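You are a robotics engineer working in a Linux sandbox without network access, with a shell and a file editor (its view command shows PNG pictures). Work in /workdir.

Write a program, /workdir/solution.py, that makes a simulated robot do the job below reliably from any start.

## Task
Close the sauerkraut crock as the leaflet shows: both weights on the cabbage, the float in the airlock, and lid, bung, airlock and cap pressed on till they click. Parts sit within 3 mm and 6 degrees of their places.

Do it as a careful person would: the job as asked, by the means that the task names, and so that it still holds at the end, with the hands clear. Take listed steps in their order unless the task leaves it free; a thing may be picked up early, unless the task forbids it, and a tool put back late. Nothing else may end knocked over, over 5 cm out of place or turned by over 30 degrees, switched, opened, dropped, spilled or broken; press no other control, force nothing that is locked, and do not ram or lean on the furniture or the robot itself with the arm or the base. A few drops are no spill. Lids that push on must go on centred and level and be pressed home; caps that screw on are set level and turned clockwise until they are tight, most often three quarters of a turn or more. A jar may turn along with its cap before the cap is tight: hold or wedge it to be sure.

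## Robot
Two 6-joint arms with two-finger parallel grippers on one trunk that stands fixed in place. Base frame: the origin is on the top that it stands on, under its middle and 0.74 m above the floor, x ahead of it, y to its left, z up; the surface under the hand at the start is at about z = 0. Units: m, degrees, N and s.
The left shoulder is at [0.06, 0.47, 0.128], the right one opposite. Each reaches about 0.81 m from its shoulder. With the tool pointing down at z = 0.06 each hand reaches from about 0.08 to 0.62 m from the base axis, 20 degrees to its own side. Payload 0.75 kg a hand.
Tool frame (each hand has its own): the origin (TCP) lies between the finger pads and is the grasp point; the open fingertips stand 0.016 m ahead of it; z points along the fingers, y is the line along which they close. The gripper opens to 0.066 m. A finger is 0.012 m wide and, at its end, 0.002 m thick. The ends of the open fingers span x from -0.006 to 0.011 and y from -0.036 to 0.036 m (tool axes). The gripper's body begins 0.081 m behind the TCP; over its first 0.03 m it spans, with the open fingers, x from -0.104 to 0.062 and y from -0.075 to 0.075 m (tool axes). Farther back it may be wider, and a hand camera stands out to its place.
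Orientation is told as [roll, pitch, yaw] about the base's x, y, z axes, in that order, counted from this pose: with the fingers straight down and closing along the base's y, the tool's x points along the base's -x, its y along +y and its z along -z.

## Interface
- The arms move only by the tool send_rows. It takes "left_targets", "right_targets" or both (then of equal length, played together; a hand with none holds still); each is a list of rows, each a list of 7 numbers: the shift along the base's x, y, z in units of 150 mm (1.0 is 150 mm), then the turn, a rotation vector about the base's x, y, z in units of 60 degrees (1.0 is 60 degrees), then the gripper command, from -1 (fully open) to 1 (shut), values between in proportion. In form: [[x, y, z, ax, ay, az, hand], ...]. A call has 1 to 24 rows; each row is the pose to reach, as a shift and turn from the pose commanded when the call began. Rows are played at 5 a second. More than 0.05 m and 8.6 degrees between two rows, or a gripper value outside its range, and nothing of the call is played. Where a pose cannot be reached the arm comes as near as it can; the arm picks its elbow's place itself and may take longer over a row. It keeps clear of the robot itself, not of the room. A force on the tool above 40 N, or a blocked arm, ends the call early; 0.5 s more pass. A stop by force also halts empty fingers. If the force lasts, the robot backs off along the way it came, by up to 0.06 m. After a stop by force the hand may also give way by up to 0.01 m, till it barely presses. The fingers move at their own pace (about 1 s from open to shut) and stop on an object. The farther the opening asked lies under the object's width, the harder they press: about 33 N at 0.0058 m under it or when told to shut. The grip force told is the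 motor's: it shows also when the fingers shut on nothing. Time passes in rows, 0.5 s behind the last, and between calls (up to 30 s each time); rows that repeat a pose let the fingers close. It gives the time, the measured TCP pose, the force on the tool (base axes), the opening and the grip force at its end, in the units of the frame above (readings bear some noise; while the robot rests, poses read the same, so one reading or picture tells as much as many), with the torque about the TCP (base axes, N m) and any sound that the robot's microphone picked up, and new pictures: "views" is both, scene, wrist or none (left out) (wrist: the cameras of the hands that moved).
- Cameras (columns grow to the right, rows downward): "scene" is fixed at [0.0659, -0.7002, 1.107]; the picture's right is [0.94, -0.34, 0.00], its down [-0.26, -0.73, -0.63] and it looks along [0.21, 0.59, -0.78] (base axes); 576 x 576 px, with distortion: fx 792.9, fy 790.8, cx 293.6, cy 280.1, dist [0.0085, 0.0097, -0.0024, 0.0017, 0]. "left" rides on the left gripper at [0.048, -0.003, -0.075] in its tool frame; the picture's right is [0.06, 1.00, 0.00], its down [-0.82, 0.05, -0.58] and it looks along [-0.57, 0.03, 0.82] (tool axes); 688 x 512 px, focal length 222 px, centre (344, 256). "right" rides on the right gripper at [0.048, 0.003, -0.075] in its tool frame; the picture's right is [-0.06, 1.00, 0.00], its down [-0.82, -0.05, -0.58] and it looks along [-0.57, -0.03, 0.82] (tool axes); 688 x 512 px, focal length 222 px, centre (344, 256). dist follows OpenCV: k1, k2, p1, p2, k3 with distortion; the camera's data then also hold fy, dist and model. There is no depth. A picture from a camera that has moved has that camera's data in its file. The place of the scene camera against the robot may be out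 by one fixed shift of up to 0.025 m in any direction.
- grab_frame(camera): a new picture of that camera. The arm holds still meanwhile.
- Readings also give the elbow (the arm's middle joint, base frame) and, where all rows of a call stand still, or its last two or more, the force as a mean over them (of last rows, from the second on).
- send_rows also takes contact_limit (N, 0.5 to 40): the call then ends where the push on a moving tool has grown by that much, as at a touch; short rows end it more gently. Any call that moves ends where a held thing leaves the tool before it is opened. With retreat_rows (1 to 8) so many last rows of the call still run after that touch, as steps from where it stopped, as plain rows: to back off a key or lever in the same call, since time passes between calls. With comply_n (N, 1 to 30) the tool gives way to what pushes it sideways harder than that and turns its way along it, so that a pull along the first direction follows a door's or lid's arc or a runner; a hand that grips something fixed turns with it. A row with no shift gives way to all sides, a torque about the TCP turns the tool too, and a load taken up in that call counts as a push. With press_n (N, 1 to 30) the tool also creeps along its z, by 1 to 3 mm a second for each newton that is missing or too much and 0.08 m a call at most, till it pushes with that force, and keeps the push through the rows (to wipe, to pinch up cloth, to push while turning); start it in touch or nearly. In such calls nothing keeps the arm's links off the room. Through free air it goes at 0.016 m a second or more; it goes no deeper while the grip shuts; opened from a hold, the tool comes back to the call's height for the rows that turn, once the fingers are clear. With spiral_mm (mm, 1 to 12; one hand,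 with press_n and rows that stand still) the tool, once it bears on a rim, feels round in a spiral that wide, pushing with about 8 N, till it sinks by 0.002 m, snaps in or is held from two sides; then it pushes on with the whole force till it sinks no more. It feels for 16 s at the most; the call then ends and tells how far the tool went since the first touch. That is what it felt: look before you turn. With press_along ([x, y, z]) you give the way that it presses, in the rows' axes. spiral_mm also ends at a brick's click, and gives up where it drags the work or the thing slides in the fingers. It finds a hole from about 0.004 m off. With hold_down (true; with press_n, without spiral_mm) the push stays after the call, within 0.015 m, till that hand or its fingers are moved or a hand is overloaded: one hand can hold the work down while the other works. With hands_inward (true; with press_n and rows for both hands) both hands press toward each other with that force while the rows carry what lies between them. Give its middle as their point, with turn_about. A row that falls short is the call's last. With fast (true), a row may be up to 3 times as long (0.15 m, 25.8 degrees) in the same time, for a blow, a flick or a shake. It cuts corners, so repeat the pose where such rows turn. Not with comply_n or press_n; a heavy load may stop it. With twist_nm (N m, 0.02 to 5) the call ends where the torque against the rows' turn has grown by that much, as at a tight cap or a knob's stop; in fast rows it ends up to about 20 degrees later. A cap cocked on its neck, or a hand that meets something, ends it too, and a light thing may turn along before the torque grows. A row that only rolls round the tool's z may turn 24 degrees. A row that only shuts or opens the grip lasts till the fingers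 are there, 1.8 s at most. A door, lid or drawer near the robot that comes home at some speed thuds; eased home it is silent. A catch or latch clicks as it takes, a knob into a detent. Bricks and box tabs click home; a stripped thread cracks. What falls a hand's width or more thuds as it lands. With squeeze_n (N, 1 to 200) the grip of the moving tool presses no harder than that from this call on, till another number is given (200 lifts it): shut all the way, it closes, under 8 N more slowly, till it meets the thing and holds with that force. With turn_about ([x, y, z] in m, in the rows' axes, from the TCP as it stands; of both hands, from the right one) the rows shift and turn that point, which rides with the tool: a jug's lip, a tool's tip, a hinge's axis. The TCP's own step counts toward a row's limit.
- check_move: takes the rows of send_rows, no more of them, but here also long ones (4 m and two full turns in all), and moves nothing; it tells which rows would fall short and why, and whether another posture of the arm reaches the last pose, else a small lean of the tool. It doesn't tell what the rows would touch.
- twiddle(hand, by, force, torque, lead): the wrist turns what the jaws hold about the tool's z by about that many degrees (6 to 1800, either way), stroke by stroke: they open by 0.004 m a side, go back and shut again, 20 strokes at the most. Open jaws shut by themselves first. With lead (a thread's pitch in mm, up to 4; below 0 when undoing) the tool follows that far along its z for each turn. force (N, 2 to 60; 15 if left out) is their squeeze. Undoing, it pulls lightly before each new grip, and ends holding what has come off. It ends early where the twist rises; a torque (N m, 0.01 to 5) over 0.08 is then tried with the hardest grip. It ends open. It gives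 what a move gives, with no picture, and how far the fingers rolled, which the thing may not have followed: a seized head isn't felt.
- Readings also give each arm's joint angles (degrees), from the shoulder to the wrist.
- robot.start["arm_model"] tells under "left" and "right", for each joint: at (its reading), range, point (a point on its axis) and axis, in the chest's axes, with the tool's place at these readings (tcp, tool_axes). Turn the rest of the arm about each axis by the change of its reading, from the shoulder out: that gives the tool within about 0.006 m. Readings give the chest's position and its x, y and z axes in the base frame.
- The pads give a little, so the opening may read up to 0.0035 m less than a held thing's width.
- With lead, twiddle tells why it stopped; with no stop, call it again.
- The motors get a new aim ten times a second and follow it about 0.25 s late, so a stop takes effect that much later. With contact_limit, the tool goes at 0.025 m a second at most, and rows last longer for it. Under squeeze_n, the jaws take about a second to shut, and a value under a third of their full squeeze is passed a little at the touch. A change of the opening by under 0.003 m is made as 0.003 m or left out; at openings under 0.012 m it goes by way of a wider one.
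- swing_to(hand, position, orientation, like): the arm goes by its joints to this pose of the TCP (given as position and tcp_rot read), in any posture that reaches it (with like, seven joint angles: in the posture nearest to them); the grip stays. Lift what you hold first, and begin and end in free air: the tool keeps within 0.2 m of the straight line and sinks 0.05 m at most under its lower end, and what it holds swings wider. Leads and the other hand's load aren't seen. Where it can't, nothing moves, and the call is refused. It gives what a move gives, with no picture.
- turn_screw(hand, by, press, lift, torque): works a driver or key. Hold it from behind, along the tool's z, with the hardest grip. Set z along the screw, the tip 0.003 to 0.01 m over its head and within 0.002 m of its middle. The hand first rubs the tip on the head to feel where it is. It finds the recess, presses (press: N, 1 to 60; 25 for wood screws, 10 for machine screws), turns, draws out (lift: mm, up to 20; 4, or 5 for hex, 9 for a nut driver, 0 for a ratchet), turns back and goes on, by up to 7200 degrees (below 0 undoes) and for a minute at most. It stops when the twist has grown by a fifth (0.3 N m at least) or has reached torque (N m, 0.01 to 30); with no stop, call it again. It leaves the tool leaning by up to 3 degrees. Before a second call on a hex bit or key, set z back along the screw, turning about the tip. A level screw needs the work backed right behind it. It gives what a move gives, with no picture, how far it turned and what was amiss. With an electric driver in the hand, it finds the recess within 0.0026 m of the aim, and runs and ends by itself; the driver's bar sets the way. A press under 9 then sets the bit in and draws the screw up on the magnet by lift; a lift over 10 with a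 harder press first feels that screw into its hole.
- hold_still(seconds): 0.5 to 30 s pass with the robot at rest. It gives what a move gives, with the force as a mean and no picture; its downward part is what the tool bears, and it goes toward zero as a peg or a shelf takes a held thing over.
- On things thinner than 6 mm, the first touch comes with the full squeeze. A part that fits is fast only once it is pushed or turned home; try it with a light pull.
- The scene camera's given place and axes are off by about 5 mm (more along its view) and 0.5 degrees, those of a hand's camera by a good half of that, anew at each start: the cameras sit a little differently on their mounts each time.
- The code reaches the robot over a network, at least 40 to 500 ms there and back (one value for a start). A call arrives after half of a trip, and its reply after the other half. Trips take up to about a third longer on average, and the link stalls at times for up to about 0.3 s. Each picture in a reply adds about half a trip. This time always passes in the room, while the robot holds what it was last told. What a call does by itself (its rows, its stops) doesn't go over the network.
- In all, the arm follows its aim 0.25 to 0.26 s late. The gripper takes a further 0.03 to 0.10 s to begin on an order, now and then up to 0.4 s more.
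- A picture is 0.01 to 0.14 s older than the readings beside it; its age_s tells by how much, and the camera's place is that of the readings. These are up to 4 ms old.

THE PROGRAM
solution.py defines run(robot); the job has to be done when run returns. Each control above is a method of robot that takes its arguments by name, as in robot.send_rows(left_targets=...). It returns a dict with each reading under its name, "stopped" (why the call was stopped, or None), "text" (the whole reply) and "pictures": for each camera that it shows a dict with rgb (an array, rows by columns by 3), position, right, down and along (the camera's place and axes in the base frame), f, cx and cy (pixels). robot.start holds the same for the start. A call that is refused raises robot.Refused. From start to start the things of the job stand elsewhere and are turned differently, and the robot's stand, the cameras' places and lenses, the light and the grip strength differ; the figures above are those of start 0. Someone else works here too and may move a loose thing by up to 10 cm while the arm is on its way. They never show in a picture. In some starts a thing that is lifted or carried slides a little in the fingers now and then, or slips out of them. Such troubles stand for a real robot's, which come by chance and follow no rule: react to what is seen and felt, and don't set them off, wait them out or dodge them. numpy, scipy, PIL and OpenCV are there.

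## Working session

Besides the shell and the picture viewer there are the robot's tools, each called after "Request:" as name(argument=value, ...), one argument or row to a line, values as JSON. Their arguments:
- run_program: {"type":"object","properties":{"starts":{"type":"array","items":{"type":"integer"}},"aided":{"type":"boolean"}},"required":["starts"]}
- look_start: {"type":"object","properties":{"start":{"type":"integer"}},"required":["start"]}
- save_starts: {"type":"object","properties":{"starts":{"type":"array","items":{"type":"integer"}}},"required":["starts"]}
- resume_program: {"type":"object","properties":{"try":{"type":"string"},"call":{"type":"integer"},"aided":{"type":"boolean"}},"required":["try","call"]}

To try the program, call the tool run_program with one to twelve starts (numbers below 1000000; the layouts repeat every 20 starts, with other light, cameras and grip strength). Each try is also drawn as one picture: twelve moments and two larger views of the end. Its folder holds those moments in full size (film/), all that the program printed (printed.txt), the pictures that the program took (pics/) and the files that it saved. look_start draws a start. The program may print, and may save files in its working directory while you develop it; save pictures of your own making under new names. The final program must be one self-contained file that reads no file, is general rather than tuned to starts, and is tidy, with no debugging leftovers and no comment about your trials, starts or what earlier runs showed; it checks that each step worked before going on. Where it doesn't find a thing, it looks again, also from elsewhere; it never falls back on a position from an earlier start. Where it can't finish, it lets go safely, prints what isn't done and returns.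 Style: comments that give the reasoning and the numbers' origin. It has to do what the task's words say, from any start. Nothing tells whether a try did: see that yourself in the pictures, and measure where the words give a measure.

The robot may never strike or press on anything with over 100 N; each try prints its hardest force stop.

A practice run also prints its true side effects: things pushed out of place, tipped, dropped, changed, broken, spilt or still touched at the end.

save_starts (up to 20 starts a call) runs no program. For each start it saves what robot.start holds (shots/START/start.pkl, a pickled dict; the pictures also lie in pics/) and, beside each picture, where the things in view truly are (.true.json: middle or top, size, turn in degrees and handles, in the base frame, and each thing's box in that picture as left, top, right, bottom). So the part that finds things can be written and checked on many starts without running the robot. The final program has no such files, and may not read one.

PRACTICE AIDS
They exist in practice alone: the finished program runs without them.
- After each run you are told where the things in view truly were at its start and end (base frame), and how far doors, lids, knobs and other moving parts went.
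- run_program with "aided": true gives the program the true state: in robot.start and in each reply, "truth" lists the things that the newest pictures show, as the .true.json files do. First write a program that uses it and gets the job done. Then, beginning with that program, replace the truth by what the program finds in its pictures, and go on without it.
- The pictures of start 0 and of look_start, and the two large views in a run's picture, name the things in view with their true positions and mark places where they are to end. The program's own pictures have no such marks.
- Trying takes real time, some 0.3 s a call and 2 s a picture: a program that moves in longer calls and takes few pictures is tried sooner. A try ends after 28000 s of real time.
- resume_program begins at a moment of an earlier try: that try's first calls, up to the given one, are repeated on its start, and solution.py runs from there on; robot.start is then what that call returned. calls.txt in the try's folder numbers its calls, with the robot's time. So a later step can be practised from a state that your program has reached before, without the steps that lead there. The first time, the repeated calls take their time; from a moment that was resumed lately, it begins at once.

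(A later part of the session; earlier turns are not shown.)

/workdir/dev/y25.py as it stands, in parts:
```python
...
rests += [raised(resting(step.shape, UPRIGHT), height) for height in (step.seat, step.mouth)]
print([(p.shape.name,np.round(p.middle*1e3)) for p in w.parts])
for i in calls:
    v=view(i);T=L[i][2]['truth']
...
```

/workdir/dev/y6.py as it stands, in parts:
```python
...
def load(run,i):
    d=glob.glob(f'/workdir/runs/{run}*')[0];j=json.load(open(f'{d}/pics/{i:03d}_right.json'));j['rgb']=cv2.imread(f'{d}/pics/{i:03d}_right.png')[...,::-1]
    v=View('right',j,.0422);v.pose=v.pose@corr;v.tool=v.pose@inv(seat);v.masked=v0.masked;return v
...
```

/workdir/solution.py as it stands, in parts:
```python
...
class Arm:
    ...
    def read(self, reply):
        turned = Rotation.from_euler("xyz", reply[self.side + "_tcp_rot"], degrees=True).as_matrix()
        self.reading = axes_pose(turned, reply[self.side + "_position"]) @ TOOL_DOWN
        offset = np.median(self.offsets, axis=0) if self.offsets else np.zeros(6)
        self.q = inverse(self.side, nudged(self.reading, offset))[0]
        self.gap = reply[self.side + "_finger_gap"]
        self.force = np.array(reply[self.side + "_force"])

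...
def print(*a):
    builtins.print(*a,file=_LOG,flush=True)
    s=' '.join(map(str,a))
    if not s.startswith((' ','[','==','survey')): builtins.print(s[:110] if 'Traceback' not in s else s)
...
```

Request:
run_program(
  starts=[656,641,642,643,644,645,646,647,648,649,650,651],
  aided=true,
)

```text
start 656: the program ran to its end; ended at 392 s after 195 calls; force stops 0; side effects: none; picture: runs/063_start656/film.png
truly, at the start (base frame, m): sauerkraut crock middle [0.308, -0.076, 0.068], turned 48.0 degrees; crock weight middle [0.326, 0.115, 0.016], turned 81.0 degrees; crock weight middle [0.284, 0.344, 0.016], turned 135.0 degrees; airlock float middle [0.219, 0.12, 0.018], turned 76.0 degrees; crock lid middle [0.182, -0.307, 0.018], turned -76.0 degrees; rubber bung middle [0.489, 0.121, 0.013], turned -71.0 degrees; airlock cup middle [0.586, -0.195, 0.019], turned -137.0 degrees; airlock cap middle [0.421, -0.282, 0.008], turned -17.0 degrees
truly, at the end (base frame, m): sauerkraut crock middle [0.308, -0.076, 0.068], turned 48.0 degrees; crock weight middle [0.339, -0.066, 0.114], turned -70.0 degrees; crock weight middle [0.277, -0.088, 0.114], turned 111.0 degrees; airlock float middle [0.219, 0.12, 0.018], turned 76.0 degrees; crock lid middle [0.182, -0.307, 0.018], turned -76.0 degrees; rubber bung middle [0.489, 0.121, 0.013], turned -71.0 degrees; airlock cup middle [0.586, -0.195, 0.019], turned -137.0 degrees; airlock cap middle [0.421, -0.282, 0.008], turned -17.0 degrees
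DROP 0 at [  3.   0. 144.] tilt 0
Setback: the weight slipped out of the fingers
DROP 1 at [ -2.  -1. 140.] tilt 0
Setback: the weight doesn't go all the way in
The crock is closed.
END MB 227 cpu 34 t 392.2 calls 196

start 641: the program ran to its end; ended at 302 s after 114 calls; force stops 0; side effects: none; picture: runs/063_start641/film.png
truly, at the start (base frame, m): sauerkraut crock middle [0.27, -0.017, 0.068], turned -96.0 degrees; crock weight middle [0.158, 0.263, 0.016], turned -49.0 degrees; crock weight middle [0.381, 0.202, 0.016], turned -50.0 degrees; airlock float middle [0.467, 0.056, 0.018], turned 6.0 degrees; crock lid middle [0.255, -0.289, 0.018], turned 30.0 degrees; rubber bung middle [0.213, 0.371, 0.013], turned -44.0 degrees; airlock cup middle [0.452, -0.017, 0.019], turned -152.0 degrees; airlock cap middle [0.56, 0.063, 0.008], turned 166.0 degrees; leaflet middle [0.667, 0.36, 0.133], turned -88.0 degrees
truly, at the end (base frame, m): sauerkraut crock middle [0.27, -0.017, 0.068], turned -96.0 degrees; crock weight middle [0.29, 0.007, 0.114], turned -39.0 degrees; crock weight middle [0.252, -0.042, 0.114], turned 142.0 degrees; airlock float middle [0.467, 0.056, 0.018], turned 6.0 degrees; crock lid middle [0.255, -0.289, 0.018], turned 30.0 degrees; rubber bung middle [0.213, 0.371, 0.013], turned -44.0 degrees; airlock cup middle [0.452, -0.017, 0.019], turned -152.0 degrees; airlock cap middle [0.56, 0.063, 0.008], turned 166.0 degrees; leaflet middle [0.667, 0.36, 0.133], turned -88.0 degrees; canning jar middle [0.7, -0.52, 0.083], turned -77.0 degrees
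DROP 0 at [  1.   0. 174.] tilt 0
Setback: the left arm was stopped: the held thing left the tool
DROP 1 at [  3.   1. 133.] tilt 1
Setback: the weight slipped out of the fingers
The crock is closed.
END MB 222 cpu 27 t 301.9 calls 115

start 642: the program ran to its end; ended at 375 s after 191 calls; force stops 0; side effects: none; picture: runs/063_start642/film.png
truly, at the start (base frame, m): sauerkraut crock middle [0.193, 0.019, 0.068], turned 139.0 degrees; crock weight middle [0.434, 0.137, 0.016], turned 179.0 degrees; crock weight middle [0.394, -0.021, 0.016], turned 180.0 degrees; airlock float middle [0.315, 0.347, 0.018], turned -90.0 degrees; crock lid middle [0.31, -0.225, 0.018], turned -150.0 degrees; rubber bung middle [0.388, 0.278, 0.013], turned -162.0 degrees; airlock cup middle [0.569, -0.031, 0.019], turned 68.0 degrees; airlock cap middle [0.527, -0.308, 0.008], turned 157.0 degrees; leaflet middle [0.633, 0.245, 0.133], turned -88.0 degrees
truly, at the end (base frame, m): sauerkraut crock middle [0.193, 0.019, 0.068], turned 138.0 degrees; crock weight middle [0.16, 0.024, 0.114], turned 80.0 degrees; crock weight middle [0.224, 0.014, 0.114], turned -100.0 degrees; airlock float middle [0.315, 0.347, 0.018], turned -90.0 degrees; crock lid middle [0.31, -0.225, 0.018], turned -150.0 degrees; rubber bung middle [0.388, 0.278, 0.013], turned -162.0 degrees; airlock cup middle [0.569, -0.031, 0.019], turned 68.0 degrees; airlock cap middle [0.527, -0.308, 0.008], turned 157.0 degrees; leaflet middle [0.633, 0.245, 0.133], turned -88.0 degrees; canning jar middle [0.7, -0.52, 0.083], turned -77.0 degrees
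DROP 0 at [  2.   1. 127.] tilt 0
Setback: the weight doesn't go all the way in
DROP 1 at [ -4.   1. 143.] tilt 0
Setback: the weight slipped out of the fingers
The crock is closed.
END MB 227 cpu 33 t 375.1 calls 192

start 643: the program ran to its end; ended at 293 s after 151 calls; force stops 0; side effects: none; picture: runs/063_start643/film.png
truly, at the start (base frame, m): sauerkraut crock middle [0.178, 0.088, 0.068], turned 77.0 degrees; crock weight middle [0.26, 0.29, 0.016], turned -89.0 degrees; crock weight middle [0.357, 0.145, 0.016], turned 175.0 degrees; airlock float middle [0.403, 0.334, 0.018], turned 122.0 degrees; crock lid middle [0.243, -0.232, 0.018], turned 137.0 degrees; rubber bung middle [0.34, 0.221, 0.013], turned 10.0 degrees; airlock cup middle [0.608, 0.036, 0.019], turned 151.0 degrees; airlock cap middle [0.508, -0.253, 0.008], turned -171.0 degrees; mason jar middle [0.65, -0.24, 0.063], turned -99.0 degrees; leaflet middle [0.633, 0.354, 0.133], turned -85.0 degrees
truly, at the end (base frame, m): sauerkraut crock middle [0.178, 0.088, 0.068], turned 77.0 degrees; crock weight middle [0.208, 0.077, 0.114], turned -110.0 degrees; crock weight middle [0.149, 0.098, 0.114], turned 70.0 degrees; airlock float middle [0.403, 0.334, 0.018], turned 122.0 degrees; crock lid middle [0.243, -0.232, 0.018], turned 137.0 degrees; rubber bung middle [0.34, 0.221, 0.013], turned 10.0 degrees; airlock cup middle [0.608, 0.036, 0.019], turned 151.0 degrees; airlock cap middle [0.508, -0.253, 0.008], turned -171.0 degrees; leaflet middle [0.633, 0.354, 0.133], turned -85.0 degrees; canning jar middle [0.65, -0.47, 0.083], turned -77.0 degrees; mason jar middle [0.662, -0.35, 0.063], turned -88.0 degrees
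DROP 0 at [ -3.   0. 140.] tilt 1
Setback: the weight slipped out of the fingers
DROP 1 at [  1.  -1. 131.] tilt 0
Setback: the weight doesn't go all the way in
The crock is closed.
END MB 227 cpu 31 t 292.5 calls 152

start 644: the program ran to its end; ended at 1565 s after 587 calls; force stops 0; side effects: none; picture: runs/063_start644/film.png
truly, at the start (base frame, m): sauerkraut crock middle [0.33, 0.027, 0.068], turned 93.0 degrees; crock weight middle [0.255, 0.352, 0.016], turned -55.0 degrees; crock weight middle [0.343, 0.228, 0.016], turned -10.0 degrees; airlock float middle [0.476, 0.177, 0.018], turned 129.0 degrees; crock lid middle [0.236, -0.205, 0.018], turned -124.0 degrees; rubber bung middle [0.174, -0.002, 0.013], turned 107.0 degrees; airlock cup middle [0.434, -0.35, 0.019], turned -71.0 degrees; airlock cap middle [0.481, 0.024, 0.008], turned 81.0 degrees; leaflet middle [0.635, 0.276, 0.133], turned -91.0 degrees; mason jar middle [0.65, -0.34, 0.063], turned -99.0 degrees
truly, at the end (base frame, m): sauerkraut crock middle [0.33, 0.027, 0.068], turned 93.0 degrees; crock weight middle [0.491, 0.172, 0.02], turned -66.0 degrees; crock weight middle [0.306, 0.048, 0.114], turned 50.0 degrees; airlock float middle [0.53, 0.202, 0.012], turned 8.0 degrees; crock lid middle [0.236, -0.205, 0.018], turned -124.0 degrees; rubber bung middle [0.174, -0.002, 0.013], turned 107.0 degrees; airlock cup middle [0.434, -0.35, 0.019], turned -71.0 degrees; airlock cap middle [0.481, 0.024, 0.008], turned 81.0 degrees; canning jar middle [0.65, -0.57, 0.083], turned -77.0 degrees; mason jar middle [0.662, -0.45, 0.063], turned -88.0 degrees; leaflet middle [0.639, 0.277, 0.133], turned -90.0 degrees; mason jar middle [0.65, -0.34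, 0.063], turned -99.0 degrees
DROP 0 at [  5. 106. 202.] tilt 0
Setback: the left arm was stopped: the held thing left the tool
Setback: the weight is nowhere to be seen
Setback: the weight is nowhere to be seen
Setback: the weight is nowhere to be seen
Setback: the weight is nowhere to be seen
Setback: the weight is nowhere to be seen
Setback: the weight doesn't show where it was
Setback: the weight doesn't show where it was
Setback: the weight is nowhere to be seen
Setback: the weight doesn't show where it was
Setback: the weight doesn't show where it was
Setback: the weight doesn't show where it was
Setback: the weight doesn't show where it was
Not done: the weight isn't in its place.
END MB 569 cpu 164 t 1564.6 calls 588

start 645: the program ran to its end; ended at 309 s after 143 calls; force stops 0; side effects: none; picture: runs/063_start645/film.png
truly, at the start (base frame, m): sauerkraut crock middle [0.214, -0.028, 0.068], turned 102.0 degrees; crock weight middle [0.163, 0.198, 0.016], turned -136.0 degrees; crock weight middle [0.303, 0.23, 0.016], turned 121.0 degrees; airlock float middle [0.412, 0.247, 0.018], turned 37.0 degrees; crock lid middle [0.1, -0.273, 0.018], turned -104.0 degrees; rubber bung middle [0.266, 0.367, 0.013], turned -29.0 degrees; airlock cup middle [0.353, 0.095, 0.019], turned 88.0 degrees; airlock cap middle [0.365, -0.251, 0.008], turned 169.0 degrees; leaflet middle [0.585, 0.292, 0.133], turned -84.0 degrees; mason jar middle [0.6, -0.29, 0.063], turned -99.0 degrees; mason jar middle [0.612, -0.4, 0.063], turned -88.0 degrees
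truly, at the end (base frame, m): sauerkraut crock middle [0.214, -0.028, 0.068], turned 102.0 degrees; crock weight middle [0.245, -0.038, 0.114], turned -110.0 degrees; crock weight middle [0.184, -0.018, 0.114], turned 70.0 degrees; airlock float middle [0.412, 0.247, 0.018], turned 37.0 degrees; crock lid middle [0.1, -0.273, 0.018], turned -104.0 degrees; rubber bung middle [0.266, 0.367, 0.013], turned -29.0 degrees; airlock cup middle [0.353, 0.095, 0.019], turned 88.0 degrees; airlock cap middle [0.365, -0.251, 0.008], turned 169.0 degrees; canning jar middle [0.6, -0.52, 0.083], turned -77.0 degrees; leaflet middle [0.585, 0.292, 0.133], turned -84.0 degrees; mason jar middle [0.612, -0.4, 0.063], turned -88.0 degrees; mason jar middle [0.6, -0.29, 0.063], turned -99.0 degrees
DROP 0 at [ 21.  18. 183.] tilt 0
Setback: the left arm was stopped: the held thing left the tool
DROP 1 at [  0.   1. 119.] tilt 0
Setback: the weight doesn't go all the way in
The crock is closed.
END MB 225 cpu 31 t 309.2 calls 144

start 646: the program ran to its end; ended at 332 s after 162 calls; force stops 0; side effects: none; picture: runs/063_start646/film.png
truly, at the start (base frame, m): sauerkraut crock middle [0.197, -0.115, 0.068], turned 8.0 degrees; crock weight middle [0.262, 0.123, 0.016], turned -159.0 degrees; crock weight middle [0.396, 0.298, 0.016], turned 32.0 degrees; airlock float middle [0.216, 0.296, 0.018], turned -71.0 degrees; crock lid middle [0.504, -0.1, 0.018], turned -88.0 degrees; rubber bung middle [0.41, 0.147, 0.013], turned 26.0 degrees; airlock cup middle [0.351, -0.008, 0.019], turned 129.0 degrees; airlock cap middle [0.262, -0.404, 0.008], turned 9.0 degrees; leaflet middle [0.591, 0.225, 0.133], turned -93.0 degrees; mason jar middle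 [0.6, -0.39, 0.063], turned -99.0 degrees
truly, at the end (base frame, m): sauerkraut crock middle [0.197, -0.115, 0.068], turned 8.0 degrees; crock weight middle [0.217, -0.141, 0.114], turned -142.0 degrees; crock weight middle [0.178, -0.091, 0.114], turned 38.0 degrees; airlock float middle [0.216, 0.296, 0.018], turned -71.0 degrees; crock lid middle [0.504, -0.1, 0.018], turned -88.0 degrees; rubber bung middle [0.41, 0.147, 0.013], turned 26.0 degrees; airlock cup middle [0.351, -0.008, 0.019], turned 129.0 degrees; airlock cap middle [0.262, -0.404, 0.008], turned 9.0 degrees; mason jar middle [0.6, -0.39, 0.063], turned -99.0 degrees; mason jar middle [0.612, -0.5, 0.063], turned -88.0 degrees; canning jar middle [0.6, -0.62, 0.083], turned -77.0 degrees; leaflet middle [0.591, 0.225, 0.133], turned -93.0 degrees
DROP 0 at [ -3.  26. 206.] tilt 0
Setback: the left arm was stopped: the held thing left the tool
Setback: the fingers met something beside the weight
DROP 1 at [  0.  -3. 136.] tilt 0
Setback: the weight slipped out of the fingers
The crock is closed.
END MB 232 cpu 32 t 331.6 calls 163

start 647: the program ran to its end; ended at 405 s after 181 calls; force stops 0; side effects: none; picture: runs/063_start647/film.png
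truly, at the start (base frame, m): sauerkraut crock middle [0.25, -0.009, 0.068], turned 88.0 degrees; crock weight middle [0.091, 0.176, 0.016], turned 110.0 degrees; crock weight middle [0.247, 0.158, 0.016], turned -89.0 degrees; airlock float middle [0.313, 0.348, 0.018], turned 78.0 degrees; crock lid middle [0.127, -0.258, 0.018], turned 152.0 degrees; rubber bung middle [0.404, 0.103, 0.013], turned -37.0 degrees; airlock cup middle [0.49, -0.147, 0.019], turned 9.0 degrees; airlock cap middle [0.3, -0.357, 0.008], turned 121.0 degrees; leaflet middle [0.565, 0.197, 0.133], turned -86.0 degrees; mason jar middle [0.6, -0.39, 0.063], turned -99.0 degrees; mason jar middle [0.612, -0.5, 0.063], turned -88.0 degrees
truly, at the end (base frame, m): sauerkraut crock middle [0.25, -0.009, 0.068], turned 88.0 degrees; crock weight middle [0.22, 0.001, 0.114], turned 70.0 degrees; crock weight middle [0.281, -0.019, 0.114], turned -108.0 degrees; airlock float middle [0.313, 0.348, 0.018], turned 78.0 degrees; crock lid middle [0.127, -0.258, 0.018], turned 152.0 degrees; rubber bung middle [0.404, 0.103, 0.013], turned -37.0 degrees; airlock cup middle [0.49, -0.147, 0.019], turned 9.0 degrees; airlock cap middle [0.3, -0.357, 0.008], turned 121.0 degrees; mason jar middle [0.6, -0.39, 0.063], turned -99.0 degrees; mason jar middle [0.612, -0.5, 0.063], turned -88.0 degrees; canning jar middle [0.6, -0.62, 0.083], turned -77.0 degrees; leaflet middle [0.565, 0.197, 0.133], turned -86.0 degrees
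DROP 0 at [-94. 116. 167.] tilt 1
Setback: the left arm was stopped: the held thing left the tool
DROP 1 at [ -1.  33. 182.] tilt 1
Setback: the left arm was stopped: the held thing left the tool
Setback: the fingers met something beside the weight
The crock is closed.
END MB 225 cpu 31 t 405.0 calls 182

start 648: the program ran to its end; ended at 370 s after 166 calls; force stops 0; side effects: none; picture: runs/063_start648/film.png
truly, at the start (base frame, m): sauerkraut crock middle [0.384, 0.288, 0.068], turned 9.0 degrees; crock weight middle [0.404, 0.476, 0.016], turned -137.0 degrees; crock weight middle [0.422, 0.037, 0.016], turned 179.0 degrees; airlock float middle [0.186, 0.329, 0.018], turned 172.0 degrees; crock lid middle [0.271, -0.227, 0.018], turned 114.0 degrees; rubber bung middle [0.31, 0.11, 0.013], turned 156.0 degrees; airlock cup middle [0.649, -0.094, 0.019], turned -128.0 degrees; airlock cap middle [0.482, -0.25, 0.008], turned -82.0 degrees; leaflet middle [0.661, 0.323, 0.133], turned -92.0 degrees
truly, at the end (base frame, m): sauerkraut crock middle [0.384, 0.288, 0.068], turned 9.0 degrees; crock weight middle [0.372, 0.26, 0.114], turned 159.0 degrees; crock weight middle [0.395, 0.317, 0.114], turned -21.0 degrees; airlock float middle [0.186, 0.329, 0.018], turned 172.0 degrees; crock lid middle [0.271, -0.227, 0.018], turned 114.0 degrees; rubber bung middle [0.31, 0.11, 0.013], turned 156.0 degrees; airlock cup middle [0.649, -0.094, 0.019], turned -128.0 degrees; airlock cap middle [0.482, -0.25, 0.008], turned -82.0 degrees; leaflet middle [0.661, 0.323, 0.133], turned -92.0 degrees; canning jar middle [0.7, -0.52, 0.083], turned -77.0 degrees
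DROP 0 at [  1.   1. 129.] tilt 0
Setback: the weight doesn't go all the way in
DROP 1 at [  0.  -0. 144.] tilt 0
Setback: the weight slipped out of the fingers
The crock is closed.
END MB 247 cpu 37 t 370.2 calls 167

start 649: the program ran to its end; ended at 548 s after 251 calls; force stops 0; side effects: none; picture: runs/063_start649/film.png
truly, at the start (base frame, m): sauerkraut crock middle [0.342, 0.058, 0.068], turned -137.0 degrees; crock weight middle [0.422, 0.485, 0.016], turned 19.0 degrees; crock weight middle [0.433, 0.272, 0.016], turned 138.0 degrees; airlock float middle [0.243, 0.302, 0.018], turned 48.0 degrees; crock lid middle [0.205, -0.252, 0.018], turned -166.0 degrees; rubber bung middle [0.3, 0.303, 0.013], turned 153.0 degrees; airlock cup middle [0.544, -0.005, 0.019], turned 177.0 degrees; airlock cap middle [0.478, -0.235, 0.008], turned -173.0 degrees
truly, at the end (base frame, m): sauerkraut crock middle [0.342, 0.058, 0.068], turned -137.0 degrees; crock weight middle [0.374, 0.071, 0.114], turned -71.0 degrees; crock weight middle [0.315, 0.049, 0.121], turned 109.0 degrees; airlock float middle [0.243, 0.302, 0.018], turned 48.0 degrees; crock lid middle [0.205, -0.252, 0.018], turned -166.0 degrees; rubber bung middle [0.3, 0.303, 0.013], turned 153.0 degrees; airlock cup middle [0.544, -0.005, 0.019], turned 177.0 degrees; airlock cap middle [0.478, -0.235, 0.008], turned -173.0 degrees; canning jar middle [0.7, -0.52, 0.083], turned -77.0 degrees; leaflet middle [0.709, 0.335, 0.133], turned -89.0 degrees
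Setback: the weight doesn't show where it was
DROP 0 at [ -2.  -1. 127.] tilt 0
Setback: the weight doesn't go all the way in
Setback: the left arm was stopped: stopped in row 5 (left hand): the held thing left the tool; the commanded p
DROP 1 at [ -1.   0. 120.] tilt 0
Setback: the weight doesn't go all the way in
Setback: the fingers met something beside the weight
Setback: the fingers met something beside the weight
Setback: the weight doesn't show where it was
Setback: the fingers met something beside the weight
Setback: the fingers met something beside the weight
Setback: the fingers met something beside the weight
Setback: the fingers met something beside the weight
Not done: the weight isn't in its place.
END MB 250 cpu 42 t 548.3 calls 252

start 650: the program ran to its end; ended at 743 s after 306 calls; force stops 0; side effects: none; picture: runs/063_start650/film.png
truly, at the start (base frame, m): sauerkraut crock middle [0.266, 0.075, 0.068], turned 145.0 degrees; crock weight middle [0.175, 0.305, 0.016], turned -144.0 degrees; crock weight middle [0.398, 0.267, 0.016], turned 142.0 degrees; airlock float middle [0.459, 0.384, 0.018], turned -153.0 degrees; crock lid middle [0.223, -0.205, 0.018], turned -164.0 degrees; rubber bung middle [0.395, 0.412, 0.013], turned 153.0 degrees; airlock cup middle [0.504, 0.038, 0.019], turned 60.0 degrees; airlock cap middle [0.474, -0.21, 0.008], turned 110.0 degrees; leaflet middle [0.615, 0.376, 0.133], turned -91.0 degrees; mason jar middle [0.65, -0.29, 0.063], turned -99.0 degrees
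truly, at the end (base frame, m): sauerkraut crock middle [0.266, 0.075, 0.068], turned 145.0 degrees; crock weight middle [0.278, 0.105, 0.114], turned -19.0 degrees; crock weight middle [0.265, 0.046, 0.127], turned 173.0 degrees; airlock float middle [0.459, 0.384, 0.018], turned -153.0 degrees; crock lid middle [0.223, -0.205, 0.018], turned -164.0 degrees; rubber bung middle [0.395, 0.412, 0.013], turned 153.0 degrees; airlock cup middle [0.504, 0.038, 0.019], turned 60.0 degrees; airlock cap middle [0.474, -0.21, 0.008], turned 110.0 degrees; leaflet middle [0.615, 0.376, 0.133], turned -91.0 degrees; canning jar middle [0.65, -0.52, 0.083], turned -77.0 degrees; mason jar middle [0.662, -0.4, 0.063], turned -88.0 degrees; mason jar middle [0.65, -0.29, 0.063], turned -99.0 degrees
Setback: the left arm was stopped: stopped in row 7 (left hand): the held thing left the tool; the commanded p
DROP 0 at [ -1.   2. 145.] tilt 1
Setback: the weight slipped out of the fingers
DROP 1 at [ 21.  12. 178.] tilt 1
Setback: the left arm was stopped: the held thing left the tool
Setback: the weight doesn't show where it was
Setback: the weight doesn't show where it was
Setback: the weight doesn't show where it was
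Setback: the weight doesn't show where it was
Setback: the weight doesn't show where it was
Setback: the weight doesn't show where it was
Not done: the weight isn't in its place.
END MB 374 cpu 84 t 743.2 calls 307

start 651: the program ran to its end; ended at 577 s after 244 calls; force stops 0; side effects: none; picture: runs/063_start651/film.png
truly, at the start (base frame, m): sauerkraut crock middle [0.31, -0.018, 0.068], turned -110.0 degrees; crock weight middle [0.267, 0.32, 0.016], turned -46.0 degrees; crock weight middle [0.397, 0.183, 0.016], turned 85.0 degrees; airlock float middle [0.546, 0.096, 0.018], turned 75.0 degrees; crock lid middle [0.286, -0.238, 0.018], turned -178.0 degrees; rubber bung middle [0.402, 0.483, 0.013], turned 152.0 degrees; airlock cup middle [0.681, -0.159, 0.019], turned 68.0 degrees; airlock cap middle [0.424, -0.185, 0.008], turned 15.0 degrees
truly, at the end (base frame, m): sauerkraut crock middle [0.31, -0.018, 0.068], turned -110.0 degrees; crock weight middle [0.342, -0.012, 0.114], turned -80.0 degrees; crock weight middle [0.279, -0.026, 0.114], turned 104.0 degrees; airlock float middle [0.546, 0.096, 0.018], turned 75.0 degrees; crock lid middle [0.286, -0.238, 0.018], turned -178.0 degrees; rubber bung middle [0.402, 0.483, 0.013], turned 152.0 degrees; airlock cup middle [0.681, -0.159, 0.019], turned 68.0 degrees; airlock cap middle [0.424, -0.185, 0.008], turned 15.0 degrees; leaflet middle [0.684, 0.322, 0.133], turned -89.0 degrees; canning jar middle [0.7, -0.52, 0.083], turned -77.0 degrees
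DROP 0 at [ -1.   1. 135.] tilt 1
Setback: the weight slipped out of the fingers
DROP 1 at [  1.   2. 179.] tilt 0
Setback: the left arm was stopped: the held thing left the tool
Setback: the weight is nowhere to be seen
Setback: the weight doesn't go all the way in
The crock is closed.
END MB 269 cpu 78 t 577.2 calls 245
```

```bash
cd /workdir/runs; awk '/DROP 1/{f=1} f' 063_start649/detail.txt | cut -c1-260 | head -60; echo =========; awk '/DROP 1/{f=1} f' 063_start650/detail.txt | cut -c1-260 | head -50;  echo =========; awk '/DROP 0/{f=1} f' 063_start644/detail.txt | cut -c1-220 | grep -v "lower" | head -70
```

```text
DROP 1 at [ -1.   0. 120.] tilt 0
   lower 21.8 from [ 2.9  0.6 25.1] via [-1.1  0.4 21.8] ang [ 0.1  0.2 -0.2] F[ 4.6 -7.1  0.2]
Setback: the weight doesn't go all the way in
[148] t314 look l gap 65.5 | crock err[-1.1  0.8 -0.3] tilt 0.1/0 sup 0.89
   found [149..152] weight level [321.  49. 106.] err[ 3.1 -3.  -7.4] tilt 0.1/16
   sits weight False [ 5.2 -1.3  0.1]mm [ -0.1  -0.  109.5]deg
== take weight right  4.4 lean 30 at [321.  49. 106.] to [341.  59.  98.]
[156] t337 look r gap 27.0 | weight err[ 3.  -2.5 -7. ] tilt 0.1/16 sup 0.81
   relocate weight [-0.5  2.3  3. ]mm [0.2 0.3 0.1]deg
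[158] t339 look r gap 27.0 | weight err[ 2.1  1.9 -7.2] tilt 0.1/16 sup 0.68
   lower 19.8 from [ 1.1 -2.3 29.5] via [-0.2 -1.5 21. ] [-0.9 -0.2 20. ] [-0.2  0.7 19.8] ang [1.  0.2 0.1] F[-2.3 -7.7 14.9]
Setback: the fingers met something beside the weight
   sits weight False [3.5 4.4 0.4]mm [  0.1  -0.1 109.7]deg
== take weight left  6.1 lean 30 at [320.  54. 106.] to [341.  58.  98.]
[168] t362 look l gap 26.7 | weight err[ 1.3  0.4 -7.2] tilt 0.0/16 sup 0.74
[170] t364 look l gap 26.7 | weight err[ 1.3  0.7 -7. ] tilt 0.0/16 sup 0.6
   lower 20.0 from [-1.6  0.3 29.2] via [-0.5  0.6 21.2] [ 0.3 -2.7 20.4] [ 0.7 -3.3 20. ] ang [-1.3 -1.1  0.3] F[ 0.4  0.6 15.9]
Setback: the fingers met something beside the weight
   sits weight False [3.2 4.4 0.8]mm [  0.   -0.  108.9]deg
== take weight right  6.3 lean 30 at [319.  54. 106.] to [341.  59.  98.]
   relocate weight [-1.1 -4.6  0.5]mm [-0.  -0.  -0.4]deg
[181] t391 look r gap 27.0 | weight err[-0.8  0.7 -7.7] tilt 0.0/16 sup 0.7
[183] t393 look r gap 27.0 | weight err[-0.8  0.7 -7.7] tilt 0.0/16 sup None
Setback: the weight doesn't show where it was
[191] t414 look l gap 65.5 | crock err[-0.8  0.4 -0.5] tilt 0.1/0 sup 0.91
   found [192..195] weight level [322.  46. 106.] err[ 3.  -2.7 -7.5] tilt 0.0/16
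   sits weight False [ 6.  -4.   0.2]mm [ -0.    0.  108.8]deg
== take weight left  7.9 lean 20 at [322.  46. 106.] to [341.  58.  98.]
[199] t438 look l gap 26.7 | weight err[ 3.1 -2.5 -7.6] tilt 0.0/16 sup 0.67
[201] t441 look l gap 26.7 | weight err[ 3.1 -2.6 -7.7] tilt 0.1/16 sup 0.64
   lower 21.4 from [ 1.3 -0.7 30.9] via [ 0.7 -0.2 23. ] [ 1.  -0.8 21.5] [ 1.1 -0.9 21.4] ang [-1.2 -0.2  0.3] F[-0.7  1.1 15.2]
Setback: the fingers met something beside the weight
   sits weight False [ 6.1 -3.8  0.1]mm [ -0.1   0.  108.7]deg
== take weight right  8.4 lean 30 at [322.  46. 106.] to [341.  58.  98.]
[212] t469 look r gap 27.0 | weight err[ 3.1 -1.5 -7.5] tilt 0.1/16 sup 0.69
[214] t471 look r gap 27.0 | weight err[ 3.1 -1.3 -7.2] tilt 0.1/16 sup 0.74
   lower 11.9 from [-0.5 -1.  28. ] via [-1.6  0.  20.5] [-0.5  1.9 14.1] [-0.6  0.8 12.3] [-0.8  0.7 11.8] [-0.8  0.6 11.9] ang [ 0.8 -0.6  0. ] F[-3.  -4.   8.7]
Setback: the fingers met something beside the weight
   sits weight False [ 5.3 -3.3  0.7]mm [ -0.1   0.1 108.9]deg
== take weight left  9.8 lean 30 at [322.  46. 106.] to [342.  58.  98.]
[226] t496 look l gap 26.7 | weight err[ 2.  -3.2 -7.3] tilt 0.1/16 sup 0.73
   relocate weight [0.6 2.3 2.3]mm [-0.1 -0.  -0.5]deg
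[228] t498 look l gap 26.7 | weight err[ 2.7 -1.2 -7.1] tilt 0.0/16 sup 0.63
   lower 12.5 from [-1.4 -3.  29.7] via [-1.3 -0.9 24. ] [-0.5 -1.9 14.6] [-0.6 -2.8 12.6] [-0.5 -2.7 12.5] ang [-1.3 -0.6 -0.4] F[-4.2  1.7 17.9]
Setback: the fingers met something beside the weight
   sits weight False [ 6.6 -1.6  0.7]mm [ -0.    0.  108.4]deg
== take weight right  10.3 lean 30 at [323.  48. 106.] to [341.  58.  98.]
[240] t526 look r gap 27.0 | weight err[ 1.4  0.6 -6.9] tilt 0.0/16 sup 0.77
[242] t528 look r gap 27.0 | weight err[ 0.6  0.6 -6.9] tilt 0.0/16 sup 0.71
   lower 11.7 from [-0.3 -3.  22.8] via [-0.6 -0.4 15.4] [-0.5  1.3 12.2] [-0.2  2.7 11.9] [-0.1  2.9 11.7] ang [ 1.1 -0.5  0.1] F[ 2.   1.4 16. ]
Setback: the fingers met something beside the weight
Not done: the weight isn't in its place.
END MB 250 cpu 42 t 548.3 calls 252
=========
DROP 1 at [ 21.  12. 178.] tilt 1
Setback: the left arm was stopped: the held thing left the tool
[151] t304 look l gap 66.0 | crock err[ 1.1 -2.6 -0. ] tilt 0.1/0 sup 0.71
   found [152..177] weight askew [264.  45. 123.] err[-1.   5.4  3. ] tilt 9.3/105
   sits weight False [ -5.3 -54.1  20.2]mm [-7.2 -5.9 -5.8]deg
== take weight left  5.1 lean 18 at [264.  45. 123.] to [267.  72.  98.]
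   relocate weight [ 1.3 10.9  0.8]mm [-2.1 -9.2 -0.3]deg
[181] t392 look l gap 27.1 | weight err[-1.4 16.8  3.4] tilt 17.8/105 sup 0.75
   relocate weight [ 0.6 -2.3  1.5]mm [0.  3.  0.3]deg
[183] t395 look l gap 27.1 | weight err[-0.5 14.4  5. ] tilt 15.3/105 sup None
Setback: the weight doesn't show where it was
[189] t407 look l gap 66.0 | crock err[ 1.2 -2.7  0.1] tilt 0.1/0 sup 0.75
   found [190..214] weight level [268.  78. 143.] err[ -9.4 -21.7  36.4] tilt 0.0/0
   sits weight False [ -1.  -20.4  36.5]mm [-0.   0.  -4.4]deg
== take weight left  3.0 lean 10 at [268.  78. 143.] to [267.  72.  99.]
[217] t493 look l gap 27.1 | weight err[ -9.4 -21.6  36.4] tilt 0.0/0 sup None
Setback: the weight doesn't show where it was
[224] t509 look l gap 66.0 | crock err[ 1.1 -2.7  0.1] tilt 0.1/0 sup 0.77
   found [225..234] weight level [263.  75. 143.] err[-1.  33.8 23.7] tilt 0.4/105
   sits weight False [ -7.9 -23.8  36.9]mm [-0.  -0.4 -8.8]deg
== take weight left  3.1 lean 0 at [263.  75. 143.] to [267.  72.  99.]
[239] t554 look l gap 27.1 | weight err[-1.1 33.8 23.7] tilt 0.4/105 sup None
Setback: the weight doesn't show where it was
[245] t567 look l gap 66.0 | crock err[ 1.1 -2.7  0. ] tilt 0.1/0 sup 0.75
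   found [246..255] weight level [266.  73. 143.] err[ 1.8 32.3 23.9] tilt 0.3/105
   sits weight False [ -5.1 -25.4  37.2]mm [-0.1 -0.2 -9.2]deg
== take weight left  5.1 lean 10 at [266.  73. 143.] to [267.  73.  98.]
[260] t613 look l gap 27.1 | weight err[ 1.8 32.2 23.9] tilt 0.3/105 sup None
Setback: the weight doesn't show where it was
[266] t625 look l gap 66.0 | crock err[ 1.  -2.7 -0. ] tilt 0.1/0 sup 0.74
   found [267..276] weight level [265.  74. 143.] err[ 0.7 32.7 23.9] tilt 0.3/105
   sits weight False [ -6.4 -24.8  37.2]mm [-0.1 -0.3 -9. ]deg
== take weight left  5.1 lean 0 at [265.  74. 143.] to [267.  72.  98.]
[280] t669 look l gap 27.1 | weight err[ 0.7 32.7 23.9] tilt 0.3/105 sup None
Setback: the weight doesn't show where it was
[287] t684 look l gap 66.0 | crock err[ 1.  -2.7 -0.1] tilt 0.1/0 sup 0.75
   found [288..296] weight level [265.  73. 143.] err[ 0.7 32.4 24.1] tilt 0.7/105
   sits weight False [ -6.2 -25.1  37.5]mm [-0.1 -0.7 -8.9]deg
== take weight left  5.9 lean 19 at [265.  73. 143.] to [267.  72.  98.]
[301] t729 look l gap 27.1 | weight err[ 0.7 32.4 24.1] tilt 0.7/105 sup None
Setback: the weight doesn't show where it was
Not done: the weight isn't in its place.
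END MB 374 cpu 84 t 743.2 calls 307
=========
DROP 0 at [  5. 106. 202.] tilt 0
Setback: the left arm was stopped: the held thing left the tool
Setback: the weight is nowhere to be seen
Setback: the weight is nowhere to be seen
Setback: the weight is nowhere to be seen
Setback: the weight is nowhere to be seen
Setback: the weight is nowhere to be seen
   found [254..293] weight askew [ 437. -148.    8.] err[ -47.8 -319.    -4.7] tilt 18.7/140
== take weight left  0.9 lean 0 at [342. 221.   7.] to [329.  26.  98.]
[296] t829 look l gap 26.7 | weight err[ 0.2 -1.5 -0.7] tilt 0.2/0 sup 0.95
[298] t831 look l gap 26.7 | weight err[ 0.2 -1.4 -0.7] tilt 0.2/0 sup 1.0
[306] t841 look l gap 13.5 | held weight err[ 1.  -1.4 -1. ] tilt 0.4/0 sup 1.00 slid [ 0.   0.  -0.2]mm [-0.1 -0.1  0.1]deg
== insert weight at 98.2 q [ -59.   29.   67.    2.   85. -105.] lean 0
[308] t847 look l gap 13.5 | crock err[-0.9 -1.3 -0.3] tilt 0.1/0 sup 0.94 | held weight err[-0.  -1.9 -0.9] tilt 0.3/0 sup 1.00 slid [ 0.1  0.  -0.1]mm [-0. -0. -0.]deg
[320] t861 look l gap 13.5 | crock err[-0.9 -1.3 -0.3] tilt 0.1/0 sup 0.96 | held weight err[-0.3 -1.9 -1. ] tilt 1.3/1 sup 0.96 slid [-0.1  0.   0. ]mm [ 0. -0.  0.]deg
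[338] t886 look l gap 66.0 | weight err[-0.4 -2.1 -0.8] tilt 0.0/0 sup 0.96
   sits weight True [ 0.3 -0.  -0.3]mm [-0.   0.  49.7]deg
== take weight right  3.2 lean 6 at [ 437. -148.    8.] to [329.  26.  98.]
[343] t900 look r gap 27.0 | weight err[ 137.1 -195.   -98.7] tilt 18.7/0 sup None
Setback: the weight doesn't show where it was
   found [347..386] weight level [ 439. -143.    7.] err[ 137.9 -190.7  -98.7] tilt 0.0/0
== take weight right  2.6 lean 20 at [ 439. -143.    7.] to [329.  26.  98.]
[389] t1026 look r gap 27.0 | weight err[ 137.8 -190.6  -98.7] tilt 0.0/0 sup None
Setback: the weight doesn't show where it was
Setback: the weight is nowhere to be seen
   found [433..472] weight level [ 439. -135.    7.] err[ 137.9 -182.9  -98.7] tilt 0.0/0
== take weight right  4.6 lean 20 at [ 439. -135.    7.] to [328.  25.  98.]
[475] t1261 look r gap 27.0 | weight err[ 137.9 -182.9  -98.7] tilt 0.0/0 sup None
Setback: the weight doesn't show where it was
   found [479..503] weight level [ 438. -126.    7.] err[ 137.6 -174.   -98.8] tilt 0.1/0
== take weight right  6.3 lean 10 at [ 438. -126.    7.] to [329.  25.  98.]
[506] t1344 look r gap 27.0 | weight err[ 137.5 -174.   -98.8] tilt 0.1/0 sup None
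Setback: the weight doesn't show where it was
   found [510..534] weight level [ 438. -137.    7.] err[ 137.6 -184.9  -98.8] tilt 0.0/0
== take weight right  7.8 lean 30 at [ 438. -137.    7.] to [328.  25.  98.]
[537] t1426 look r gap 27.0 | weight err[ 137.6 -184.9  -98.8] tilt 0.0/0 sup None
Setback: the weight doesn't show where it was
   found [541..580] weight level [ 438. -134.    8.] err[ 137.3 -182.4  -98.6] tilt 0.0/0
== take weight right  9.4 lean 10 at [ 438. -134.    8.] to [329.  26.  98.]
[583] t1554 look r gap 27.0 | weight err[ 137.3 -182.4  -98.6] tilt 0.0/0 sup None
Setback: the weight doesn't show where it was
Not done: the weight isn't in its place.
END MB 569 cpu 164 t 1564.6 calls 588
```

```bash
cd /workdir/dev; sed -i 's/^print(\[(p.shape.name/rests=[rests[1]]+[raised(turn(0,a*DEG)@rests[0],.098+abs(np.sin(a*DEG))*.03) for a in(-15,15,35)]\n&/' y25.py; sed -i 's/^for i in calls:/for i in calls:\n    if not L[i][2]["pictures"]: continue/' y25.py; python y25.py 063_start649 148,150,152,156,158,168,170,191,193,195; python - <<'E'
import pickle,cv2,numpy as np
L=pickle.load(open('/workdir/runs/063_start649/log.pkl','rb'))
ims=[]
for i in [148,150,152,156,158,168]:
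    for c,p in L[i][2]['pictures'].items():
        im=cv2.imdecode(p['rgb'],1)[:300,170:520];im=cv2.resize(im,None,fx=1.6,fy=1.6,interpolation=cv2.INTER_CUBIC);cv2.putText(im,f'{i}{c}',(5,25),0,.8,(0,0,255),2);ims.append(im)
cv2.imwrite('/workdir/tmp/m.png',np.vstack([np.hstack(ims[:3]),np.hstack(ims[3:6])]))
E
```

```text
[('crock', array([341.,  59.,  68.])), ('lid', array([ 205., -253.,   18.])), ('cap', array([ 478., -234.,    7.])), ('bung', array([297., 304.,  13.])), ('float', array([240., 302.,  18.])), ('airlock', array([543.,  -3.,  18.])), ('weight', array([364.,  66., 105.]))]
148 rest 0 askew 0 1.7 sup 0.79 seen 82 [ 0.79  1.2  -3.18] 0
148 rest 0 askew 1 1.84 sup 0.91 seen 82 [-0.27 -1.33 -1.92] 18
148 rest 1 askew 0 1.62 sup 0.72 seen 76 [-1.95  1.56  0.2 ] 16
148 rest 1 askew 1 1.85 sup 0.93 seen 61 [-4.82  8.03 -0.36] 30
148 rest 2 askew 0 1.74 sup 0.83 seen 83 [2.3  2.09 2.78] 15
148 rest 2 askew 1 1.74 sup 0.83 seen 81 [1.79 3.03 2.55] 15
148 rest 3 askew 0 1.62 sup 0.72 seen 81 [ 5.96  3.89 11.78] 34
148 rest 3 askew 1 1.71 sup 0.79 seen 82 [4.84 3.25 8.06] 28
150 rest 0 askew 0 1.78 sup 0.88 seen 49 [ 4.84 -5.85 -9.17] 1
150 rest 0 askew 1 1.79 sup 0.89 seen 63 [ 3.65 -6.03 -7.61] 6
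150 rest 2 askew 1 1.78 sup 0.89 seen 61 [ 3.71 -6.2  -6.2 ] 6
150 rest 3 askew 1 1.28 sup 0.57 seen 37 [  4.49 -17.62   2.17] 31
152 rest 0 askew 0 1.43 sup 0.69 seen 57 [-2.43 -0.14 -8.87] 0
152 rest 0 askew 1 1.75 sup 0.87 seen 70 [-1.69  2.07 12.06] 24
152 rest 1 askew 0 1.7 sup 0.81 seen 58 [-2.21 -6.25  0.07] 15
152 rest 1 askew 1 1.73 sup 0.86 seen 64 [-3.37 -5.01 -1.34] 25
152 rest 2 askew 0 1.63 sup 0.76 seen 67 [ 0.41 -4.91 10.88] 15
152 rest 2 askew 1 1.74 sup 0.88 seen 68 [-1.8  -1.27 19.52] 11
152 rest 3 askew 0 1.73 sup 0.82 seen 62 [ 6.33 -7.66  7.76] 35
152 rest 3 askew 1 1.66 sup 0.77 seen 65 [ 7.04 -3.81 14.3 ] 41
156 rest 3 askew 1 1.46 sup 0.59 seen 44 [ 7.87 -5.71 -5.07] 35
158 rest 0 askew 1 1.33 sup 0.58 seen 19 [  6.6  -14.05   3.34] 17
158 rest 2 askew 1 1.43 sup 0.57 seen 30 [ 13.66 -11.78  -3.88] 18
168 rest 1 askew 0 1.64 sup 0.75 seen 62 [-3.29  6.03  2.4 ] 16
168 rest 1 askew 1 1.65 sup 0.78 seen 58 [-5.1  13.02  0.92] 17
191 rest 0 askew 0 1.65 sup 0.77 seen 82 [ 0.45  2.07 -3.83] 0
191 rest 0 askew 1 1.62 sup 0.83 seen 52 [ 2.14 -0.13 -9.89] 21
191 rest 1 askew 0 1.57 sup 0.69 seen 75 [-1.49 -1.65  1.98] 16
191 rest 1 askew 1 1.74 sup 0.84 seen 79 [-0.47 -0.59 -2.51] 18
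191 rest 3 askew 0 1.55 sup 0.67 seen 82 [ 6.53  3.53 10.61] 35
191 rest 3 askew 1 1.57 sup 0.69 seen 67 [6.59 0.55 9.44] 32
193 rest 0 askew 0 1.83 sup 0.94 seen 63 [ 3.69 -3.13 -8.49] 0
193 rest 0 askew 1 1.74 sup 0.86 seen 63 [ 1.38 -2.96 -4.97] 8
193 rest 1 askew 0 1.79 sup 0.89 seen 66 [ 0.09 -1.59 -4.05] 15
193 rest 1 askew 1 1.76 sup 0.87 seen 72 [-2.72 -1.83  4.72] 22
193 rest 2 askew 1 1.65 sup 0.8 seen 61 [1.88 1.61 0.03] 11
195 rest 0 askew 0 1.81 sup 0.98 seen 41 [ -0.02  -7.13 -17.49] 0
195 rest 0 askew 1 1.85 sup 1.0 seen 14 [ 0.67 -2.93 -9.52] 5
195 rest 1 askew 0 1.67 sup 0.79 seen 49 [ -2.16  -6.42 -11.66] 15
195 rest 1 askew 1 1.79 sup 0.9 seen 58 [-3.67 -4.51 -7.31] 25
195 rest 2 askew 0 1.76 sup 0.84 seen 57 [ 0.73 -6.11  5.93] 15
195 rest 2 askew 1 1.81 sup 0.93 seen 70 [-2.94  1.71 22.64] 8
195 rest 3 askew 0 1.68 sup 0.78 seen 63 [ 3.86 -1.39 10.6 ] 35
195 rest 3 askew 1 1.75 sup 0.84 seen 61 [ 1.82 -4.65  6.52] 23
```

View /workdir/tmp/m.png

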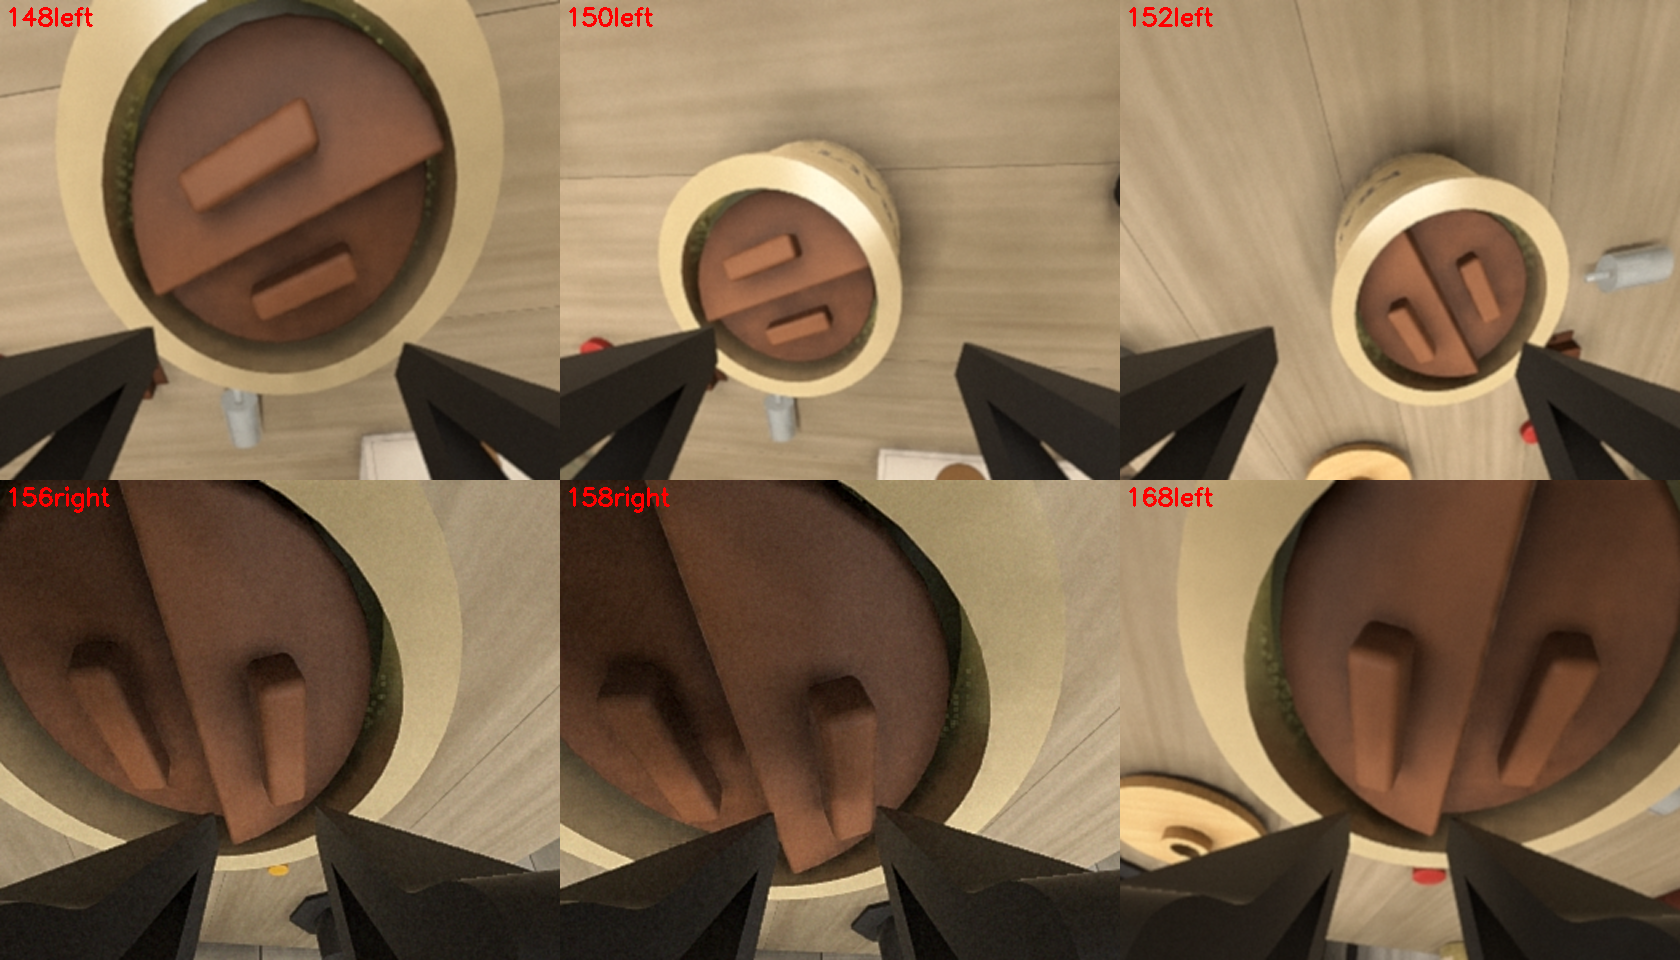

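```bash
cd /workdir/runs; python - <<'E'
import glob,re,os,collections
n=0;rows=[]
for d in sorted(glob.glob('0[3-6]*')):
    p=d+'/printed.txt'
    if not os.path.exists(p) or not os.path.exists(d+'/solution.py'): continue
    src=open(d+'/solution.py').read();t=open(p).read()
    det=open(d+'/detail.txt').read() if os.path.exists(d+'/detail.txt') else ''
    n+=1
    forced='P_DROP' in src or "WD=" in src
    if det:
        cur='';last=''
        for l in det.split('\n'):
            if l.startswith('== '): cur=' '.join(l.split()[1:3])
            if 'send_rows: stopped' in l and 'left the tool' in l: rows.append((d,cur,last[:40],'closed' in t,forced))
            if not l.startswith('  ['): last=l
    elif 'left the tool' in t or 'slipped' in t: rows.append((d,'?','', 'closed' in t,forced))
print(n,len(rows))
for r in rows: print(*r)
E
```

```text
191 31
030_start385 take weight    lower 0.5 from [-0.4 -0.7 28.9] via [ True False
030_start385 take weight    lower 0.5 from [ 0.9  0.8 29.9] via [ True False
030_start389 take airlock    lower 0.5 from [ 0.1 -0.6 28. ] via [ True False
030_start396 take weight    lower 0.0 from [ 0.1 -0.5 30.9] via [ False False
031_start395 take airlock    lower -0.9 from [-0.  -0.6 30.4] via  True False
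031_start396 take lid    lower -0.6 from [ 0.2 -0.8 29. ] via  True False
031_start396 take lid    lower 0.2 from [-0.3 -0.3 30. ] via [ True False
031_start401 take airlock    lower -0.1 from [-1.1 -0.8 29.2] via  True False
032_start414 take airlock    lower 0.5 from [ 1.1 -0.5 27.9] via [ True False
033_start428 take weight    lower 0.9 from [ 0.9 -1.7 30.5] via [ True False
033_start428 insert weight == insert weight at 97.8 q [-35.  -1. 11 True False
034_start454 insert cap [501] t986 look r gap 42.5 | crock err[- False True
036_start474 take weight    lower 0.3 from [-0.5 -1.1 29.3] via [ True False
037_start474 take weight    lower 1.0 from [-0.1  0.2 29.8] via [ True False
038_start502 ?  True False
051_start480 insert airlock == insert airlock at 153.1 q [ -49.   -3 True False
051_start492 insert weight == insert weight at 98.1 q [-67.  33.  6 False False
052_start492 insert lid == insert lid at 127.1 q [ 63.  24.  69. True False
052_start497 insert weight == insert weight at 98.9 q [-51.  40.  5 True False
053_start488 take lid    lower 0.7 from [ 2.5  0.7 29.6] via [ True False
053_start615 insert weight == insert weight at 98.2 q [-62.  26.  7 True False
054_start515 ?  True False
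054_start519 ?  True False
054_start523 ?  True False
055_start525 ?  True False
055_start540 ?  True False
059_start617 take lid    lower -0.1 from [-1.2 -0.2 30. ] via  False False
062_start631 take lid    lower 0.4 from [ 0.3  0.2 29.3] via [ True False
062_start636 insert weight Setback: the weight doesn't go all the w False False
063_start649 insert weight == insert weight at 98.2 q [ -57.   15.  False True
063_start650 take weight    lower 0.4 from [ 0.2  0.4 30.1] via [ False True
```

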